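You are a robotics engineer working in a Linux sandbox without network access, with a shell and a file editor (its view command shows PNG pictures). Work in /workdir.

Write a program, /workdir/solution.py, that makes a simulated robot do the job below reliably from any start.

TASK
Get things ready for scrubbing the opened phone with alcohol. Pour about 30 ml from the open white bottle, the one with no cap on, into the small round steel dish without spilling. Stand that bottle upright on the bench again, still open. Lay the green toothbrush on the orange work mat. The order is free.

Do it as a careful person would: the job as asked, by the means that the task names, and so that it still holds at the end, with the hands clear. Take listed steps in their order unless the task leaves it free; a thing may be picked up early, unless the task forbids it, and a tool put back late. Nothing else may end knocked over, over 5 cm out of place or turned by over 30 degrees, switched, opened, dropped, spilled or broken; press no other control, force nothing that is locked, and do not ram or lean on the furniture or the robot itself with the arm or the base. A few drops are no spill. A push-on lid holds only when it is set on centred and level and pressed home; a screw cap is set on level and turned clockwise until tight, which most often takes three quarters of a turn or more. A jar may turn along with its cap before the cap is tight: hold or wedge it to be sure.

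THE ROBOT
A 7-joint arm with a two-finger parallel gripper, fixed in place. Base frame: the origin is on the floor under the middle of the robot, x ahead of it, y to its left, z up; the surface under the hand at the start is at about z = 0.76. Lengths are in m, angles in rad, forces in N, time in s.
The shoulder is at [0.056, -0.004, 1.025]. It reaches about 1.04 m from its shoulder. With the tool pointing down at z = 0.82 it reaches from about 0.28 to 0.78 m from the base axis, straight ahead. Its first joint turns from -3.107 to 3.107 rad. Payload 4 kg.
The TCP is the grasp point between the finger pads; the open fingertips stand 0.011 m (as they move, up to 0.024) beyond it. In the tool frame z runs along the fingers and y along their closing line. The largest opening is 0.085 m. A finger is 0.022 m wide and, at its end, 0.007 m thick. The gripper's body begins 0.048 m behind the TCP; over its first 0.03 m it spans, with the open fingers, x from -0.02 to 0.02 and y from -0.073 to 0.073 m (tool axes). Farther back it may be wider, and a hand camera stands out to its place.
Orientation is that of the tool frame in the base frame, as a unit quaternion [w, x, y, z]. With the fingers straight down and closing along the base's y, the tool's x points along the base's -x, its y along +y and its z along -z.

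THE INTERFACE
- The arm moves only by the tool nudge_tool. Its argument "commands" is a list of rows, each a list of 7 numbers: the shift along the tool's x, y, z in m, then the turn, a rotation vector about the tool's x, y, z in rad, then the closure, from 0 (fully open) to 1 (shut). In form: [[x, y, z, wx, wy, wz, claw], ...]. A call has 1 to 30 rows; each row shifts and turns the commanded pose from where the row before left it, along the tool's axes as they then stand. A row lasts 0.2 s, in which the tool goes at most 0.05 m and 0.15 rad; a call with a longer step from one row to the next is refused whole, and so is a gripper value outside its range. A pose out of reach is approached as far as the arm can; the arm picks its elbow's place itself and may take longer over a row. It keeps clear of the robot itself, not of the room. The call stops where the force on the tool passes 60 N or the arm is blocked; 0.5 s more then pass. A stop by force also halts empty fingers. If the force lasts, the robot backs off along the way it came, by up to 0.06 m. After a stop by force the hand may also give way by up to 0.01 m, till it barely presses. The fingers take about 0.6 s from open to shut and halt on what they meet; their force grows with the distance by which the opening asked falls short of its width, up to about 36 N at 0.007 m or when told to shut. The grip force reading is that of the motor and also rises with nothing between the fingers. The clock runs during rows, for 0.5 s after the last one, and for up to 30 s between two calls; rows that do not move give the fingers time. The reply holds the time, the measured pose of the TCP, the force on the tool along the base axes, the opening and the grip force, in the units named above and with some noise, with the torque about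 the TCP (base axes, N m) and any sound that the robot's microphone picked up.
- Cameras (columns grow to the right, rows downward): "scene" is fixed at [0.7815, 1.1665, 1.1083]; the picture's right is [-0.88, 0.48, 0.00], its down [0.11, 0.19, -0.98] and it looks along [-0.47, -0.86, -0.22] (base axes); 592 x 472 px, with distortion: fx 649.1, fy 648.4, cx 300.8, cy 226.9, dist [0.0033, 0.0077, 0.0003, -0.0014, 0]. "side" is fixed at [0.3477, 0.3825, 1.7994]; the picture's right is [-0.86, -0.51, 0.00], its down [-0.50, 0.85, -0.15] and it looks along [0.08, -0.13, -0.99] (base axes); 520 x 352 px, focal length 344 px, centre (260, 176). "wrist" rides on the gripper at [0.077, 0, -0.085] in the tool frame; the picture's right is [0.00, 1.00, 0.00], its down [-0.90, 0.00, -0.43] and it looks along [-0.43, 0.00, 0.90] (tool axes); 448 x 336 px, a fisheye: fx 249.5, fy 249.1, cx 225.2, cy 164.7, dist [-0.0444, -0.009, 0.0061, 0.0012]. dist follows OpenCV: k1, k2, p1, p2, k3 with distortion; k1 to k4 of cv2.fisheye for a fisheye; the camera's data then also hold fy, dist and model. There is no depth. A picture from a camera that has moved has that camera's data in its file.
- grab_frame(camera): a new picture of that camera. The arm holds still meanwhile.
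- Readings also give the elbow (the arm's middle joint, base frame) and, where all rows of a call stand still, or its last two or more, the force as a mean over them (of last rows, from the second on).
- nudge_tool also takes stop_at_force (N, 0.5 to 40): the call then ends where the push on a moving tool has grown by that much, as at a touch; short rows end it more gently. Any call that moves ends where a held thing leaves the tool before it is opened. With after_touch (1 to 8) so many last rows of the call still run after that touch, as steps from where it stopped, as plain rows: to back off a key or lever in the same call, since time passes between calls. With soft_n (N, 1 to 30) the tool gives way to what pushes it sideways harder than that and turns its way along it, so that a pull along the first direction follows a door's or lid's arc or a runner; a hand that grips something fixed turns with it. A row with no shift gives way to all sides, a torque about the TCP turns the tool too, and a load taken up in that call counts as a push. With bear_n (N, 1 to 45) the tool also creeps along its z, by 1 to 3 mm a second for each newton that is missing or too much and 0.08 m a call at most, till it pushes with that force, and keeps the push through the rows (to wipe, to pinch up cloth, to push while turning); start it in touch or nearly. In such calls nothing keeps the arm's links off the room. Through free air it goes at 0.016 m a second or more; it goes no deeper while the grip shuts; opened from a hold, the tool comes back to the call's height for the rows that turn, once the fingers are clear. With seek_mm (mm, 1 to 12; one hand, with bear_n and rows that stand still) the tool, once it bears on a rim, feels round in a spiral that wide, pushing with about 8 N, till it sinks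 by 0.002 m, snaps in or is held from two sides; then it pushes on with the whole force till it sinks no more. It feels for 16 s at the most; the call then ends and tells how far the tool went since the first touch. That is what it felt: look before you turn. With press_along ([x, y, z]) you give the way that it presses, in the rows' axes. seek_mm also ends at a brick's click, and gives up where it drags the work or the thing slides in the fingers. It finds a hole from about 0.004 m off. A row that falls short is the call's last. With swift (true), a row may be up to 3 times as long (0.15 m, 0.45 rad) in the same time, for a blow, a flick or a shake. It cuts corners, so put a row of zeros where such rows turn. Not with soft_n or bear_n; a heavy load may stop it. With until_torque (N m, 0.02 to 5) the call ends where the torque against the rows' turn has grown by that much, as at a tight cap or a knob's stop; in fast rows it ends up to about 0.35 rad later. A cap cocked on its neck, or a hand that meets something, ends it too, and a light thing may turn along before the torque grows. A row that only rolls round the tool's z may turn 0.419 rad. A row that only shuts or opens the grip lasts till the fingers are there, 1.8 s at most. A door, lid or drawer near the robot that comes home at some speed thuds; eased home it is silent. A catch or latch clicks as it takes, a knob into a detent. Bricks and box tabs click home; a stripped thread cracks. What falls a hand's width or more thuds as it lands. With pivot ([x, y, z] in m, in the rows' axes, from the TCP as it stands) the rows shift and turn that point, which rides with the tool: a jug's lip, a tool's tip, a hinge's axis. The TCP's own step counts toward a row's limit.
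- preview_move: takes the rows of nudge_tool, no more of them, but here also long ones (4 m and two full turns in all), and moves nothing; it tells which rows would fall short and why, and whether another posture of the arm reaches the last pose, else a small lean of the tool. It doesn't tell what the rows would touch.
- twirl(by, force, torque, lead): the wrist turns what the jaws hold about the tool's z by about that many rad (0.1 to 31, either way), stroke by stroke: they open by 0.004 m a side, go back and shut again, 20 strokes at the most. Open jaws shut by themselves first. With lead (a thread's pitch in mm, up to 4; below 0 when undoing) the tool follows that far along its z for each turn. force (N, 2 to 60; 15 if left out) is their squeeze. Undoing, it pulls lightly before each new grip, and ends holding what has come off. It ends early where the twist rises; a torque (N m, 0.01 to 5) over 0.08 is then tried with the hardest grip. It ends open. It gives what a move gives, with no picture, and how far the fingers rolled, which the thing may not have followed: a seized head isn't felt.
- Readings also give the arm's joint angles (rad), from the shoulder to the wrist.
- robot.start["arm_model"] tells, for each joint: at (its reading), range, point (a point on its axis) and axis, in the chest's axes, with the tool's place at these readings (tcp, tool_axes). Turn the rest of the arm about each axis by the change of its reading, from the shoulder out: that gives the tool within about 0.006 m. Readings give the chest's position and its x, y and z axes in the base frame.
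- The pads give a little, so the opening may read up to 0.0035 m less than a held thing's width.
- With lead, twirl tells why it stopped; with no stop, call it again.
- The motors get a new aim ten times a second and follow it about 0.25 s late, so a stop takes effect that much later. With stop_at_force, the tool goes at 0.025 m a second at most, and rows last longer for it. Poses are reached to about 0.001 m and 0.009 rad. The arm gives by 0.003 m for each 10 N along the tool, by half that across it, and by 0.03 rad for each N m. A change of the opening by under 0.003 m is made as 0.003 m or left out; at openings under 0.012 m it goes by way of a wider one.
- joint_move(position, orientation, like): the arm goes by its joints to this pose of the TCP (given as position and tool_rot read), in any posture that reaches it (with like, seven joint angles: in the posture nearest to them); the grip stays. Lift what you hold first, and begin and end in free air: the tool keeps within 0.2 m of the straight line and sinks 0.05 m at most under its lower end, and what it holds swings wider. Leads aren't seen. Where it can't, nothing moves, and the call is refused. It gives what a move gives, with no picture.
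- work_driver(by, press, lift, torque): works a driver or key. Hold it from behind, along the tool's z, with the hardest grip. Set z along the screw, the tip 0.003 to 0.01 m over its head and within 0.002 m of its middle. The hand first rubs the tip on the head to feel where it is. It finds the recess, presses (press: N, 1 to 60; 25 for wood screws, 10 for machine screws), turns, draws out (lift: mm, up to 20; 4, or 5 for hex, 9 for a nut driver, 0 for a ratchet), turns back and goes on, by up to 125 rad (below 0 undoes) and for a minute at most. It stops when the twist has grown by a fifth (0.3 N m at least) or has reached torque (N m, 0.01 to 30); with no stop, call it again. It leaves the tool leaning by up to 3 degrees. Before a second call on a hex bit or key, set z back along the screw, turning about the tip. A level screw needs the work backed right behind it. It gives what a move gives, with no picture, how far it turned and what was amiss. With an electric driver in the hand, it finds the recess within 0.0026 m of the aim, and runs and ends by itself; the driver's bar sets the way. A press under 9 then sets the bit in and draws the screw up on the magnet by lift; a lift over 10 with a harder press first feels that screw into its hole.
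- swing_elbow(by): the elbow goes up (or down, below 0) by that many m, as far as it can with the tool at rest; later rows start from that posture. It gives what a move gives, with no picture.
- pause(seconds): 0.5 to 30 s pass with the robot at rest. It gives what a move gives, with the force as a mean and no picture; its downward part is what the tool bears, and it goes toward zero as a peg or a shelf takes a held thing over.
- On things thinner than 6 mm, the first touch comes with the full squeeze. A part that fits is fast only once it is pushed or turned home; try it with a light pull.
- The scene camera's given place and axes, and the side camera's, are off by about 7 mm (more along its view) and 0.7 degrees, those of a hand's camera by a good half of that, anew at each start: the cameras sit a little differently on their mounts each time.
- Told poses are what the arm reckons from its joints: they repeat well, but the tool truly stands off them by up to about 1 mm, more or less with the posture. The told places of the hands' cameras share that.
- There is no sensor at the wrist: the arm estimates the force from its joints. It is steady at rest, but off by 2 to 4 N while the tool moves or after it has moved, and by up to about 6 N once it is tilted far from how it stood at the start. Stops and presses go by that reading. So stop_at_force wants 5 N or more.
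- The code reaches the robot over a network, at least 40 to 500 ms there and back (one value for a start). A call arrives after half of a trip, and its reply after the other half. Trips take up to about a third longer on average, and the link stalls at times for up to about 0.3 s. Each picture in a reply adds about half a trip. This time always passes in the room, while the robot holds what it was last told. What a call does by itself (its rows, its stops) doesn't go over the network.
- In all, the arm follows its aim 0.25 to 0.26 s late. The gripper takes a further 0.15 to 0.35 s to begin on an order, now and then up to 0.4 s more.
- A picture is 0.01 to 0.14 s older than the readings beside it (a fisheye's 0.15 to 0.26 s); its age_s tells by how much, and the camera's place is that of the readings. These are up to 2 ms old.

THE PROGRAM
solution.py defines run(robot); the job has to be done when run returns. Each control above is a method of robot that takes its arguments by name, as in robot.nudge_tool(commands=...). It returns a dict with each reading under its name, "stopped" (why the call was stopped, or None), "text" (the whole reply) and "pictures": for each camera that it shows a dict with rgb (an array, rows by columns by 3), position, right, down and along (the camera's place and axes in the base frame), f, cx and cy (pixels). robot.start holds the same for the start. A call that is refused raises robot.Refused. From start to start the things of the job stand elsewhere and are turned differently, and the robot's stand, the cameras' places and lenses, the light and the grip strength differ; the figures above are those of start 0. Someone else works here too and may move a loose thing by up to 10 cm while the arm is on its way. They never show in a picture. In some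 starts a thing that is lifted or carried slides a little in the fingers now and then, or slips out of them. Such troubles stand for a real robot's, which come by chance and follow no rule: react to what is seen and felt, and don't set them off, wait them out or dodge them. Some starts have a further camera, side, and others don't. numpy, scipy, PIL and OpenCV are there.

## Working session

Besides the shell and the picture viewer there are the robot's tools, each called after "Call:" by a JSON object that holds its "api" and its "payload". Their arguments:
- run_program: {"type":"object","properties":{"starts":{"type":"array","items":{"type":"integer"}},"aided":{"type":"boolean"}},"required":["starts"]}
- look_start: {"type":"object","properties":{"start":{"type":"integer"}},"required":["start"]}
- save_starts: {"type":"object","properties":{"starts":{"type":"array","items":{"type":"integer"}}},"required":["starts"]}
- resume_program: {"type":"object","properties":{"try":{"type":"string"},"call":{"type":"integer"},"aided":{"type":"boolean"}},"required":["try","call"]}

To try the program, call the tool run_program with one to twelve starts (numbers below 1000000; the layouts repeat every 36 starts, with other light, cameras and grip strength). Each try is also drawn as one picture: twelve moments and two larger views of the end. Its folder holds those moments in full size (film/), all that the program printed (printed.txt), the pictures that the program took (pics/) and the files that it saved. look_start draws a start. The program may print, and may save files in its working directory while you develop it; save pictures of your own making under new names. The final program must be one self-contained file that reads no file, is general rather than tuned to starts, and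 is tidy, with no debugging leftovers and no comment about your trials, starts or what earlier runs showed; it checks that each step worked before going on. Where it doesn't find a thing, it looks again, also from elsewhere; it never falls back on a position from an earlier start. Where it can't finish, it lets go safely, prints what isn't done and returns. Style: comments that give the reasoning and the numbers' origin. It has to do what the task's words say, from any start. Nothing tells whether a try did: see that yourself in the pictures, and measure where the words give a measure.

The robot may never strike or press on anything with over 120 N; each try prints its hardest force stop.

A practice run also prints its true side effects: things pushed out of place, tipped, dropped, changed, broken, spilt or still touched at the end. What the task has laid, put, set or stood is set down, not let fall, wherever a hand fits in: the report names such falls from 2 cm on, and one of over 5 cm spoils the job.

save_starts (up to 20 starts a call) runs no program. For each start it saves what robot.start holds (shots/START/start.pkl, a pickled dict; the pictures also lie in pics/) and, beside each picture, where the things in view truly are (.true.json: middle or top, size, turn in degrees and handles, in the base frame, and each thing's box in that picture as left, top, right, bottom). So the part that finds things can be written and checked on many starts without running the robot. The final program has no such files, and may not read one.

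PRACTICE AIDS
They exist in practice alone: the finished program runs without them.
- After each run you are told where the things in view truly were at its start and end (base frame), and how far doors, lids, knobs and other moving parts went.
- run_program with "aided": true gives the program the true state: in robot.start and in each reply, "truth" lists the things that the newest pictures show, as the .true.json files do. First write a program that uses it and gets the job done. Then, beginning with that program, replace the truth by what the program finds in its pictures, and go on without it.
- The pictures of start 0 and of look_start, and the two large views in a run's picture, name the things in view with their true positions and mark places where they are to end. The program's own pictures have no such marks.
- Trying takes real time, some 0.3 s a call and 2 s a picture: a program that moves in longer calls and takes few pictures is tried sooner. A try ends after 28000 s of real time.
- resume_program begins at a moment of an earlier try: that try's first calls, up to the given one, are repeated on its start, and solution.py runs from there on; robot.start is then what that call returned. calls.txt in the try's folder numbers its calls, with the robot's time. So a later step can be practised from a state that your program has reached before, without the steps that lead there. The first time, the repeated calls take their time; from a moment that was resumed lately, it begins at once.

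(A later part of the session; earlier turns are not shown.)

View /workdir/v/a.png

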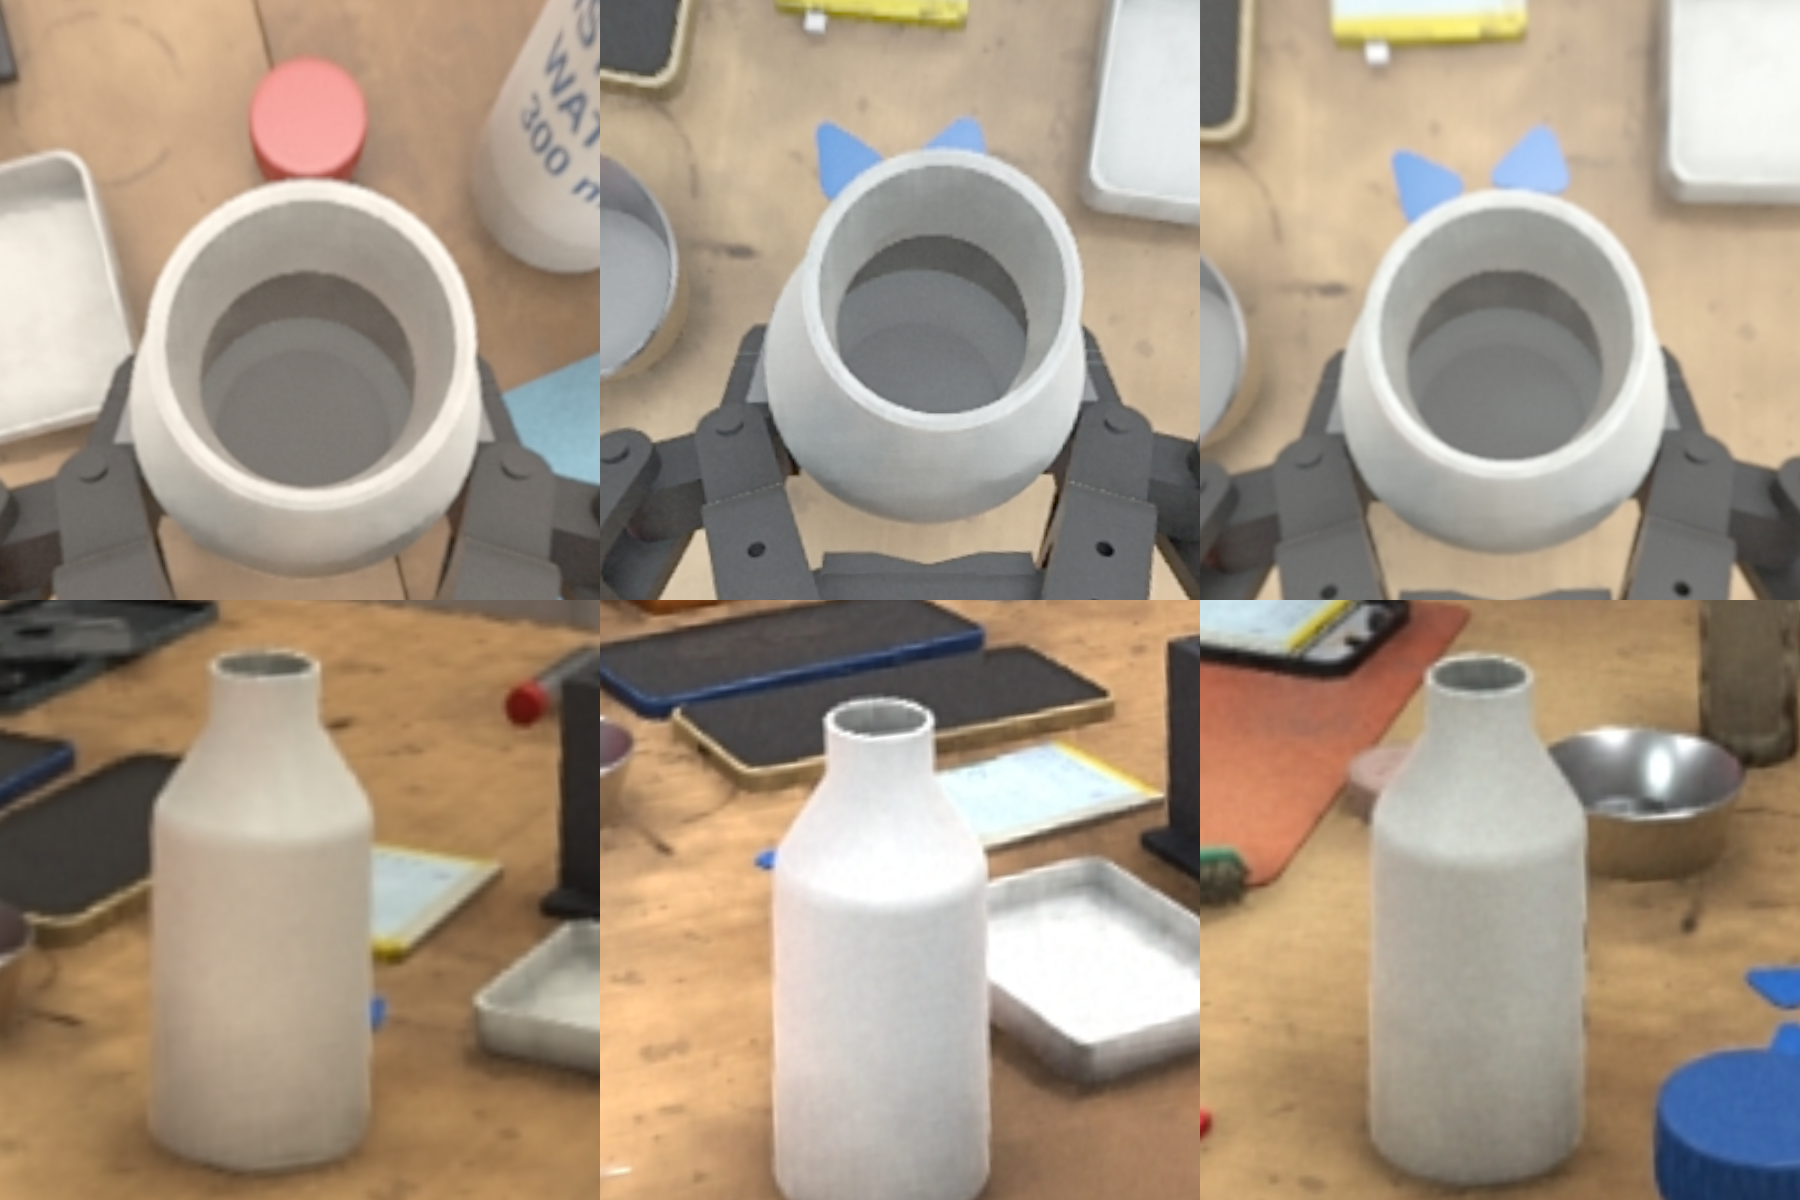

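```bash
cd /workdir && ls && ls runs && cat src/00_head.py src/10_camera.py dev.py
```

```text
common.py
dev.py
mounts.pkl
pics
runs
shots
solution.py
src
start0
t_box.py
t_cal.py
t_cal2.py
t_geo.py
t_k.py
t_lay.py
t_list.py
t_mont.py
t_pics.py
v
x1.py
xlib.py
003_start0
004_start0
005_start0
006_start1
006_start13
006_start15
006_start17
006_start2
006_start22
006_start26
006_start28
006_start3
006_start38
006_start6
006_start8
import itertools

import cv2
import numpy as np
from scipy import ndimage
from scipy.optimize import least_squares
from scipy.spatial import cKDTree
from scipy.spatial.transform import Rotation as Rot

UP = np.array([0.0, 0.0, 1.0])
BENCH_Z = 0.76


def unit(v):
    return v / np.linalg.norm(v, axis=-1, keepdims=True)


def flat(v):
    return np.array([v[0], v[1], 0.0])


def turn(rotvec):
    return Rot.from_rotvec(rotvec).as_matrix()


def vertex(three):
    """Offset of the peak of the parabola through three samples from the middle one."""
    bend = three[0] - 2 * three[1] + three[2]
    return float(np.clip(0.5 * (three[0] - three[2]) / bend, -1, 1)) if bend < 0 else 0.0
# ---------------------------------------------------------------- cameras

class View:
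    """A picture with its camera. `mount` is the camera's error on its mount:
    a shift (m) and a turn (rad), both along the camera's own axes."""

    def __init__(self, pic, mount=None):
        self.pic = pic
        self.rgb = np.asarray(pic["rgb"])
        mount = np.zeros(6) if mount is None else mount
        axes = Rot.from_matrix(np.array([pic["right"], pic["down"], pic["along"]], float).T).as_matrix()
        self.at = np.asarray(pic["position"], float) + axes @ mount[:3]
        self.axes = axes @ turn(mount[3:])
        self.focal = np.array([pic["f"], pic.get("fy", pic["f"])])
        self.centre = np.array([pic["cx"], pic["cy"]])
        self.fisheye = pic.get("model") == "fisheye"
        self.dist = np.asarray(pic.get("dist", np.zeros(5)), float)

    def _bend(self, angle):
        k, a2 = self.dist, angle * angle
        return 1 + a2 * (k[0] + a2 * (k[1] + a2 * (k[2] + a2 * k[3])))

    def project(self, points):
        """Pixels of points; those that the lens can't take in land far outside the picture."""
        x, y, z = np.moveaxis((points - self.at) @ self.axes, -1, 0)
        r = np.hypot(x, y) + 1e-9
        angle = np.arctan2(r, z)
        if self.fisheye:
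            scale = np.where(angle < 1.15, angle * self._bend(angle), 50.0) / r
        else:
            # The fixed cameras' tangential terms are worth under a pixel and are left out.
            t2 = np.tan(np.minimum(angle, 1.0)) ** 2
            scale = np.where(angle < 1.0, np.sqrt(t2) * (1 + t2 * (self.dist[0] + t2 * self.dist[1])), 50.0) / r
        return np.stack([x * scale, y * scale], -1) * self.focal + self.centre

    def rays(self, pixels):
        """Unit directions in the base frame of the hand camera's pixels."""
        xy = (pixels - self.centre) / self.focal
        bent = np.linalg.norm(xy, axis=-1) + 1e-9
        angle = bent
        for _ in range(6):
            angle = bent / self._bend(angle)
        return np.concatenate([xy * (np.sin(angle) / bent)[..., None], np.cos(angle)[..., None]], -1) @ self.axes.T

    def on_plane(self, pixels, z):
        rays = self.rays(pixels)
        return self.at + rays * ((z - self.at[2]) / rays[..., 2])[..., None]

    def shows(self, pixels):
        """Whether pixels lie in the picture and, for the hand camera, clear of the gripper
        (the picture's lowest 42 %, but for the gap between open fingers) and of the dark corners."""
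        h, w = self.rgb.shape[:2]
        x, y = pixels[..., 0], pixels[..., 1]
        inside = (x > 1) & (y > 1) & (x < w - 2) & (y < h - 2)
        if self.fisheye:
            inside &= (y < 0.55 * h) | ((np.abs(x - w / 2) < 0.12 * w) & (y < 0.85 * h))
            inside &= np.linalg.norm(pixels - self.centre, axis=-1) < 250
        return inside

    def sample(self, points, image=None):
        """The picture's values at points, and where they are valid."""
        pixels = self.project(points)
        return pick(self.rgb if image is None else image, pixels), self.shows(pixels)


def pick(image, pixels):
    """Bilinear values of an image at any array of pixels."""
    flat = pixels.reshape(-1, 2).astype(np.float32)
    # remap wants a table with fewer than 32767 rows and columns.
    table = np.concatenate([flat, np.zeros((-len(flat) % 1024, 2), np.float32)]).reshape(-1, 1024, 2)
    values = cv2.remap(image, table, None, cv2.INTER_LINEAR, borderMode=cv2.BORDER_REPLICATE)
    return values.reshape(-1, *image.shape[2:])[:len(flat)].reshape(*pixels.shape[:-1], *image.shape[2:])


class Grid:
    """A level raster over the bench: columns along `right`, rows across it."""

    def __init__(self, centre, size, step, right=(1.0, 0.0, 0.0)):
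        self.step = step
        self.right = np.asarray(right, float)
        self.ahead = np.cross(UP, self.right)
        self.corner = flat(centre) - size[0] / 2 * self.right - size[1] / 2 * self.ahead
        self.shape = (int(size[1] / step), int(size[0] / step))

    def place(self, col, row, z=BENCH_Z):
        col, row = np.asarray(col, float)[..., None], np.asarray(row, float)[..., None]
        return self.corner + self.step * (col * self.right + row * self.ahead) + np.asarray(z)[..., None] * UP

    def cell(self, points):
        offset = (points - self.corner) / self.step
        return np.stack([offset @ self.right, offset @ self.ahead], -1)

    def points(self, z=BENCH_Z):
        rows, cols = np.indices(self.shape)
        return self.place(cols, rows, z)


def calibrate(pics, grid):
    """The hand camera's mount error: the one that makes the bench's marks fall on the same
    spots from all views. Returns it with the marks' median disagreement (m)."""
    mount, misfit = np.zeros(6), np.inf
    half = 12
    # The first round searches 20 px (25 mm, three times the mount's usual error), the second refines.
    for reach in (20, 5):
        views = [View(pic, mount) for pic in pics]
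        tops = []
        for view in views:
            top, valid = view.sample(grid.points(), view.rgb.astype(np.float32).mean(2))
            top = np.log(cv2.GaussianBlur(top, (0, 0), 0.9) + 12)
            tops.append((top, cv2.erode(valid.astype(np.uint8), np.ones((2 * half + 7,) * 2), borderValue=0)))
        pairs = []
        for i, j in itertools.combinations(range(len(views)), 2):
            both = tops[i][1] & tops[j][1]
            both[:half + reach] = both[-half - reach:] = both[:, :half + reach] = both[:, -half - reach:] = 0
            corners = cv2.goodFeaturesToTrack(tops[i][0], 120, 0.002, 12, mask=both, blockSize=9)
            found = []
            for x, y in np.zeros((0, 2), int) if corners is None else corners[:, 0].astype(int):
                r = half + reach
                match = cv2.matchTemplate(tops[j][0][y - r:y + r + 1, x - r:x + r + 1],
                                          tops[i][0][y - half:y + half + 1, x - half:x + half + 1], cv2.TM_CCOEFF_NORMED)
                _, best, _, (mx, my) = cv2.minMaxLoc(match)
                if best > 0.75 and 0 < mx < 2 * reach and 0 < my < 2 * reach:
                    found.append([x, y, x - reach + mx + vertex(match[my, mx - 1:mx + 2]),
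                                  y - reach + my + vertex(match[my - 1:my + 2, mx])])
            if found:
                found = np.array(found)
                pairs.append((i, j, views[i].project(grid.place(*found.T[:2])), views[j].project(grid.place(*found.T[2:]))))
        if sum(len(pair[2]) for pair in pairs) < 50:
            return mount, np.inf

        def gaps(m):
            tried = [View(pic, m) for pic in pics]
            return np.concatenate([(tried[i].on_plane(a, BENCH_Z) - tried[j].on_plane(b, BENCH_Z))[:, :2].ravel()
                                   for i, j, a, b in pairs])

        # Marks on things that stand proud of the bench are outliers, hence the robust loss.
        for scale in (0.002, 0.0005):
            mount = least_squares(gaps, mount, loss="cauchy", f_scale=scale, x_scale=0.005).x
        misfit = np.median(np.abs(gaps(mount)))
    return mount, misfit
import glob,pickle,json,time,sys
for f in sorted(glob.glob('/workdir/src/*.py')): exec(compile(open(f).read(),f,'exec'))
np.set_printoptions(precision=4,suppress=True,linewidth=170)
def runlog(name):
    return pickle.load(open(glob.glob(f'/workdir/runs/{name}')[0]+'/log.pkl','rb'))
def truths(r): return {t['name']:t for t in r['truth']}
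def bframe(T):
    a=np.radians(T['repair bench']['yaw']); o=np.array([*T['repair bench']['top'][:2],0])
    return o,np.array([np.cos(a),np.sin(a),0]),np.array([-np.sin(a),np.cos(a),0])
def tile(ims,cols,out='/workdir/v/a.png'):
    H=max(i.shape[0] for i in ims);W=max(i.shape[1] for i in ims)
    ims=[i if i.ndim==3 else np.dstack([i]*3) for i in ims]
    ims=[cv2.copyMakeBorder(np.clip(i,0,255).astype(np.uint8),0,H-i.shape[0],0,W-i.shape[1],0) for i in ims]
    while len(ims)%cols: ims.append(np.zeros_like(ims[0]))
    cv2.imwrite(out,np.vstack([np.hstack(ims[i:i+cols]) for i in range(0,len(ims),cols)])[...,::-1])
S6=[1,2,3,6,8,13,15,17,22,26,28,38]
```

```bash
cd /workdir && cat xlib.py x1.py common.py t_pics.py
```

```text
import numpy as np, pickle, time
from scipy.spatial.transform import Rotation as Rot, Slerp
def quatR(q): return Rot.from_quat([q[1],q[2],q[3],q[0]]).as_matrix()
def toolR(head,down,roll=0.0):
    z=np.array([np.cos(head)*np.cos(down),np.sin(head)*np.cos(down),-np.sin(down)])
    x=np.array([np.cos(head)*np.sin(down),np.sin(head)*np.sin(down),np.cos(down)])
    return np.stack([x,np.cross(z,x),z],1)@Rot.from_rotvec([0,0,roll]).as_matrix()
VERB=False
class A:
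    def __init__(s,robot):
        s.r=robot; s.last=robot.start; s.claw=0.0; s.log=[]
    @property
    def p(s): return np.array(s.last['position'])
    @property
    def R(s): return quatR(s.last['tool_rot'])
    def rec(s,tag,r):
        s.log.append((tag,r)); s.last=r if 'position' in r else s.last
        if VERB: print(tag,r.get('clock'),r.get('position'),'F',r.get('contact_force'),'T',r.get('torque'),'gap',r.get('finger_gap'),r.get('grip_force'),r.get('joint angles'),r.get('stopped'),list(r.get('pictures',{})))
        return r
    def path(s,poses,tag='path',**kw):
        p,R=s.p,s.R; rows=[]
        for P,Q in poses:
            rows.append([*map(float,R.T@(P-p)),*map(float,Rot.from_matrix(R.T@Q).as_rotvec()),s.claw]); p,R=P,Q
        for i in range(0,len(rows),30):
            r=s.rec(tag,s.r.nudge_tool(commands=rows[i:i+30],**kw))
            if r['stopped']: break
        return r
    def move(s,P,Q=None,v=0.03,w=0.1,tag='move',**kw):
        p,R=s.p,s.R; P=np.array(P,float); Q=R if Q is None else Q
        rv=Rot.from_matrix(R.T@Q).as_rotvec()
        n=int(max(1,np.ceil(np.linalg.norm(P-p)/v),np.ceil(np.linalg.norm(rv)/w)))
        return s.path([(p+(P-p)*k/n,R@Rot.from_rotvec(rv*k/n).as_matrix()) for k in range(1,n+1)],tag,**kw)
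    def grip(s,c):
        s.claw=c; return s.rec('grip',s.r.nudge_tool(commands=[[0,0,0,0,0,0,c]]))
    def grab(s,cam='wrist'):
        r=s.r.grab_frame(camera=cam); s.log.append(('grab',r)); return r
    def save(s): pickle.dump([('start',s.r.start)]+s.log,open('log.pkl','wb'))
class Kin:
    def __init__(s,start):
        m=start['arm_model']; s.at=np.array(m['at']); s.rng=np.array(m['range'])
        C=np.array(start['chest axes']).T; c=np.array(start['chest position'])
        s.pt=np.array(m['point'])@C.T+c; s.ax=np.array(m['axis'])@C.T; s.ax/=np.linalg.norm(s.ax,axis=1)[:,None]
        s.tcp=C@np.array(m['tcp'])+c; s.R0=Rot.from_matrix(C@np.array(m['tool_axes']).T).as_matrix()
    def fk(s,q):
        Rs=Rot.from_rotvec(s.ax*(np.array(q)-s.at)[:,None]).as_matrix()
        R=np.eye(3);t=np.zeros(3);P=[];Ax=[]
        for i in range(7):
            P.append(R@s.pt[i]+t);Ax.append(R@s.ax[i])
            t=t+R@(s.pt[i]-Rs[i]@s.pt[i]);R=R@Rs[i]
        return R@s.tcp+t,R@s.R0,np.array(P),np.array(Ax)
    def ik(s,p,R,q0,rest=None,it=60):
        q=np.array(q0,float)
        for _ in range(it):
            pp,RR,P,Ax=s.fk(q)
            e=np.r_[p-pp,0.3*Rot.from_matrix(R@RR.T).as_rotvec()]
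            J=np.vstack([np.cross(Ax,pp-P).T,0.3*Ax.T])
            Ji=J.T@np.linalg.inv(J@J.T+1e-4*np.eye(6))
            dq=Ji@e
            if rest is not None:
                g=np.zeros(7);g[2]=0.5*(rest-q[2]); dq+=(np.eye(7)-np.linalg.pinv(J)@J)@g
            dq*=min(1,0.4/np.abs(dq).max())
            q=np.clip(q+dq,s.rng[:,0],s.rng[:,1])
            if np.abs(dq).max()<1e-4:break
        return q,np.linalg.norm(e)
def Rquat(R):
    q=Rot.from_matrix(R).as_quat(); return [float(q[3]),*map(float,q[:3])]
def run(robot):
    a=A(robot); k=Kin(robot.start)
    try:
        T={t['name']:t for t in robot.start['truth']}
        ya=np.radians(T['repair bench']['yaw']); o=np.array([*T['repair bench']['top'][:2],0]); u=np.array([np.cos(ya),np.sin(ya),0]); v=np.array([-np.sin(ya),np.cos(ya),0])
        def pose(U,V,z,h,p): return o+U*u+V*v+[0,0,z],toolR(ya+np.pi/2+np.radians(h),np.radians(p))
        U0=(a.p-o)@u
        if U0<-0.1:
            a.move(a.p+u*0.12-0.02*v); a.move(np.r_[pose(-0.05,-0.36,0,0,0)[0][:2],max(a.p[2],1.06)])
        views=[(0,-.34,1.06,0,65),(.10,-.28,1.02,15,55),(.08,-.14,1,10,55),(-.10,-.14,1,15,55),(-.12,-.28,1,10,55),(-.05,-.25,1,45,35),(-.02,-.15,1.05,50,30),(0,-.22,1,0,45)]
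        P,R=pose(*views[0]); head=np.arctan2(P[1],P[0]-.06)
        q,e=k.ik(P,R,[head-.4,.4,-.7,1.7,0,.7,0],-0.7)
        a.rec('jm',robot.joint_move(position=P.tolist(),orientation=Rquat(R),like=q.tolist())); a.grab()
        for w in views[1:]:
            a.move(*pose(*w),v=0.04,w=0.12); r=a.grab()
        T.update({t['name']:t for t in r['truth']})
        B=np.array(T['alcohol refill bottle']['centre'])
        head=np.arctan2(B[1],B[0]-.06)+0.1
        R=toolR(head,np.radians(40)); G=np.array([B[0],B[1],0.76+0.05])
        a.move(G-0.08*R[:,2]+[0,0,.08],R); a.grab()
        a.move(G-0.08*R[:,2],R); r=a.grab()
        T.update({t['name']:t for t in r['truth']})
        B2=np.array(T['alcohol refill bottle']['centre'])
        if np.linalg.norm(B2-B)>0.003: print('moved',B,B2); return
        r=a.move(G,R,v=0.015); a.grab()
        r=a.grip(1.0); a.grab()
        r=a.move(G+[0,0,.05],R,v=0.01); a.grab()
    finally:
        a.save()
import pickle,json,glob,numpy as np,cv2
def load(s):
    d=pickle.load(open(f'/workdir/shots/{s}/start.pkl','rb'))
    T={}
    for f in glob.glob(f'/workdir/shots/{s}/pics/*.true.json'):
        for t in json.load(open(f))['things']: T[t['name']]=t
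    return d,T
def project(c,P):
    P=np.asarray(P,float); q=P-np.asarray(c['position'])
    x=q@np.asarray(c['right']);y=q@np.asarray(c['down']);z=q@np.asarray(c['along'])
    fy=c.get('fy',c['f'])
    if c.get('model')=='fisheye':
        r=np.hypot(x,y)+1e-12; th=np.arctan2(r,z); k=c['dist']; t2=th*th
        td=th*(1+t2*(k[0]+t2*(k[1]+t2*(k[2]+t2*k[3]))))
        return np.stack([c['f']*td*x/r+c['cx'],fy*td*y/r+c['cy']],-1)
    z=np.maximum(z,1e-6);a=x/z;b=y/z
    if 'dist' in c:
        k1,k2,p1,p2,k3=c['dist'];r2=a*a+b*b;g=1+r2*(k1+r2*(k2+r2*k3))
        a,b=a*g+2*p1*a*b+p2*(r2+2*a*a),b*g+p1*(r2+2*b*b)+2*p2*a*b
    return np.stack([c['f']*a+c['cx'],fy*b+c['cy']],-1)
def benchframe(T):
    a=np.radians(T['repair bench']['yaw']); o=np.array(T['repair bench']['top'][:2])
    return o,np.array([np.cos(a),np.sin(a)]),np.array([-np.sin(a),np.cos(a)])
import sys,glob,cv2,numpy as np
# run cam cols scale [from to step]
run,cam,cols,sc=sys.argv[1],sys.argv[2],int(sys.argv[3]),float(sys.argv[4])
fs=sorted(glob.glob(glob.glob(f'/workdir/runs/{run}*')[0]+f'/pics/*_{cam}.png'))
if len(sys.argv)>5:
    if ',' in sys.argv[5]: fs=[fs[int(i)] for i in sys.argv[5].split(',') if i]
    else: fs=fs[slice(*map(int,sys.argv[5:]))]
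ims=[]
for f in fs:
    im=cv2.imread(f); im=cv2.resize(im,None,fx=sc,fy=sc,interpolation=cv2.INTER_CUBIC if sc>1 else cv2.INTER_AREA)
    cv2.putText(im,f.split('/')[-1][:3],(5,22),0,0.7,(0,255,255),2); ims.append(im)
while len(ims)%cols: ims.append(np.zeros_like(ims[0]))
cv2.imwrite('/workdir/v/a.png',np.vstack([np.hstack(ims[i:i+cols]) for i in range(0,len(ims),cols)]))
```

View /workdir/start0/pics/000_scene.png

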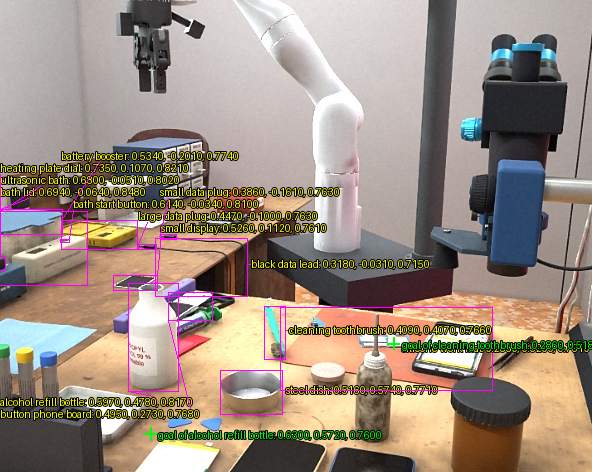

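```bash
cd /workdir && python t_pics.py 006_start15 wrist 4 0.9 && ls runs/006_start15 runs/006_start15/pics | head -50; cat shots/15/pics/*wrist.true.json | head -c 1500
```

```text
runs/006_start15:
calls.txt
film
film.png
log.pkl
pics
printed.txt
solution.py

runs/006_start15/pics:
000_scene.json
000_scene.png
000_side.json
000_side.png
000_wrist.json
000_wrist.png
005_wrist.json
005_wrist.png
007_wrist.json
007_wrist.png
009_wrist.json
009_wrist.png
012_wrist.json
012_wrist.png
014_wrist.json
014_wrist.png
017_wrist.json
017_wrist.png
019_wrist.json
019_wrist.png
021_wrist.json
021_wrist.png
024_wrist.json
024_wrist.png
026_wrist.json
026_wrist.png
028_wrist.json
028_wrist.png
031_wrist.json
031_wrist.png
033_wrist.json
033_wrist.png
{"time_s": 0.0, "things": [{"name": "alcohol refill bottle", "centre": [0.68, 0.265, 0.817], "size": [0.054, 0.054, 0.115], "yaw": 148.0, "tilt": 0, "foot_top_z": [0.76, 0.875], "box": [184, 262, 213, 296]}, {"name": "steel dish", "centre": [0.359, 0.511, 0.771], "size": [0.068, 0.066, 0.023], "yaw": -38.0, "tilt": 0, "foot_top_z": [0.76, 0.783], "box": [325, 111, 365, 154]}, {"name": "repair bench", "top": [0.63, 0.431, 0.76], "size": [1.318, 0.79], "yaw": -45.0}, {"name": "cleaning toothbrush", "centre": [0.409, 0.265, 0.766], "size": [0.185, 0.016, 0.01], "yaw": -109.0, "tilt": 1, "foot_top_z": [0.76, 0.772], "box": [136, 137, 245, 182]}, {"name": "silicone work mat", "centre": [0.285, 0.378, 0.761], "size": [0.257, 0.207, 0.002], "yaw": -47.0, "tilt": 0, "foot_top_z": [0.76, 0.762], "box": [152, -18, 366, 175]}, {"name": "zoom knob", "centre": [0.178, 0.384, 1.045], "handles": [[0.181, 0.381, 1.045]], "moves": "turns", "axis": [0.71, -0.71, 0.0], "pivot": [0.169, 0.393, 1.045], "now": 0.0, "shut_open": [0.0, 270.0], "box": [336, -86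, 423, -29]}, {"name": "microscope head", "centre": [0.168, 0.455, 1.034], "moves": "slides", "axis": [0.0, 0.0, 1.0], "now": -0.0003, "shut_open": [-0.02, 0.02], "box": [304, -94, 490, 121]}, {"name": "focus knob", "centre": [0.3, 0.538, 0.995], "handles": [[0.302, 0.535, 0.995]], "moves": "turns", "axis": [0.71, -0.71, 0.0], "pivot": [0.291, 0.546, 0.995], "now": -2.5, "shut_open": [-180.0, 180.0], "box": [446, 126, 485, 179]}, {"name": "phon
```

View /workdir/v/a.png

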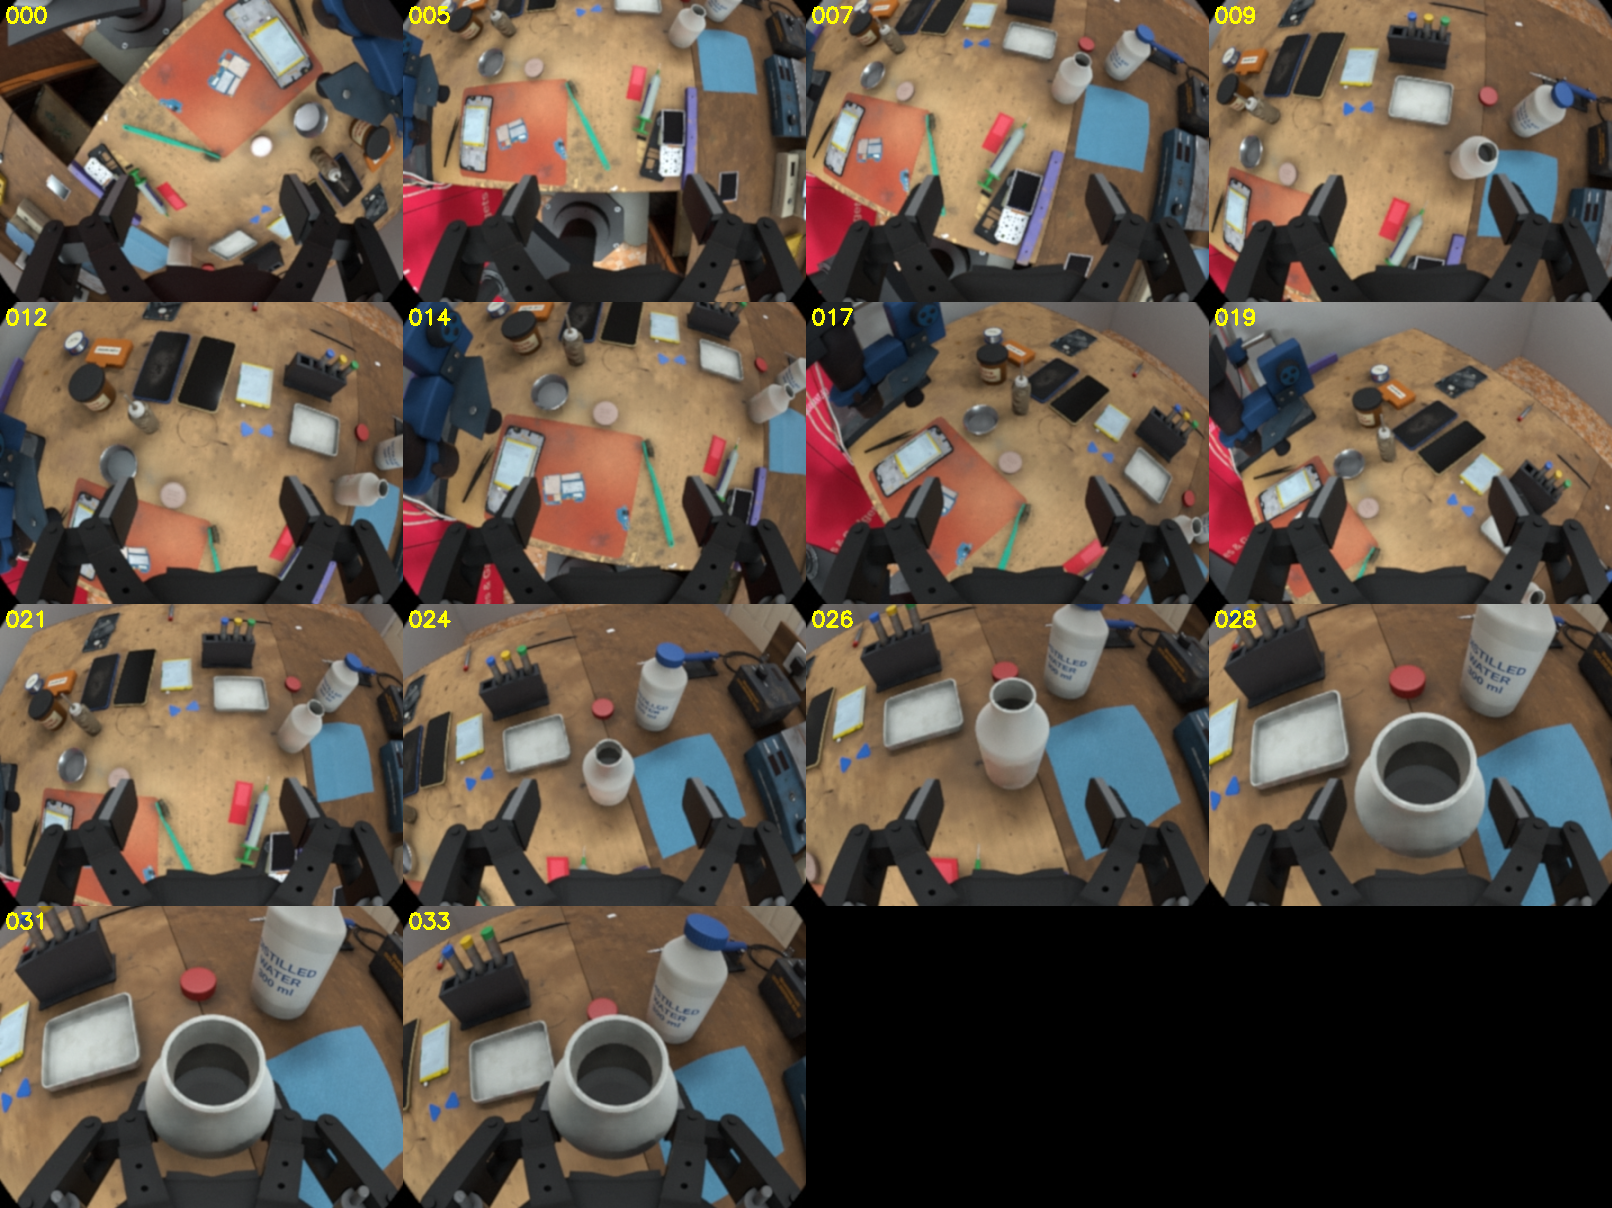

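```bash
cd /workdir && sed -n '/^def run/,$p' runs/005_start0/solution.py; tail -5 runs/004_start0/calls.txt | cut -c1-200; python t_pics.py 005_start0 scene 3 1.0 ; ls runs/005_start0/pics/*.png | xargs -n1 basename | tr '\n' ' '
```

```text
def run(robot):
    a=A(robot); a.claw=1.0
    try:
        B=np.array([0.597,0.477,0.867]); D=np.array([0.516,0.574,0.771])
        a.rec('p',robot.pause(seconds=0.5))
        p0,R0=a.p,a.R
        mouth=R0.T@(np.array([B[0],B[1],0.925])-p0); up=R0.T@[0,0,1]
        head=np.arctan2(R0[1,2],R0[0,2]); Rb=toolR(head,np.radians(35))
        def pose(th):
            c=(np.cos(th)-np.sin(np.radians(35))**2)/np.cos(np.radians(35))**2
            R=Rb@Rot.from_rotvec([0,0,-np.arccos(np.clip(c,-1,1))]).as_matrix()
            ax=R@up; d=np.array([ax[0],ax[1],0]); d=d/np.linalg.norm(d) if th>0.1 else -Rb[:,1]
            dn=d*np.cos(th)-np.array([0,0,np.sin(th)])
            z=max(0.76+0.025+0.115*np.cos(th)+0.014*np.sin(th),0.783+0.025)
            L=np.array([D[0],D[1],z])-0.008*d
            return L-0.013*dn-R@mouth,R
        a.move(pose(0)[0]+[0,0,.02],pose(0)[1],v=0.015); a.grab()
        last=0
        for deg in [30,50,60,65,70,74,78,82,85,88,91]:
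            n=max(2,int((deg-last)/2.5))
            a.path([pose(np.radians(last+(deg-last)*(i+1)/n)) for i in range(n)],f'tilt{deg}'); last=deg
            r=a.grab(); 
            if deg>=70:
                a.rec('p',robot.pause(seconds=2)); r=a.grab()
            if deg in(78,85,91): a.grab('scene')
            print([t for t in r['truth'] if t['name'][:4] in('alco','stee')])
        a.path([pose(np.radians(d)) for d in np.arange(88,-1,-4)]); a.grab(); a.grab('scene'); a.grab('side')
    finally:
        a.save()
16 28.3 s nudge_tool
17 31.3 s pause
18 34.1 s pause
19 34.4 s grab_frame
20 34.8 s grab_frame
026_wrist.png 030_wrist.png 032_wrist.png 035_wrist.png 037_wrist.png 039_wrist.png 042_wrist.png 044_wrist.png 046_wrist.png 049_wrist.png 051_wrist.png 054_wrist.png 055_scene.png 057_wrist.png 059_wrist.png 062_wrist.png 064_wrist.png 065_scene.png 067_wrist.png 069_wrist.png 072_wrist.png 074_wrist.png 075_scene.png 078_wrist.png 079_scene.png 080_side.png 
```

```bash
cd /workdir && python - <<'E'
import cv2,numpy as np
ims=[]
for f in ['055','065','075','079']:
    im=cv2.imread(f'runs/005_start0/pics/{f}_scene.png')[220:460,80:400]
    ims.append(cv2.resize(im,None,fx=2.5,fy=2.5,interpolation=cv2.INTER_CUBIC))
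cv2.imwrite('v/a.png',np.vstack([np.hstack(ims[:2]),np.hstack(ims[2:])]))
E
```

```text
(no output)
```

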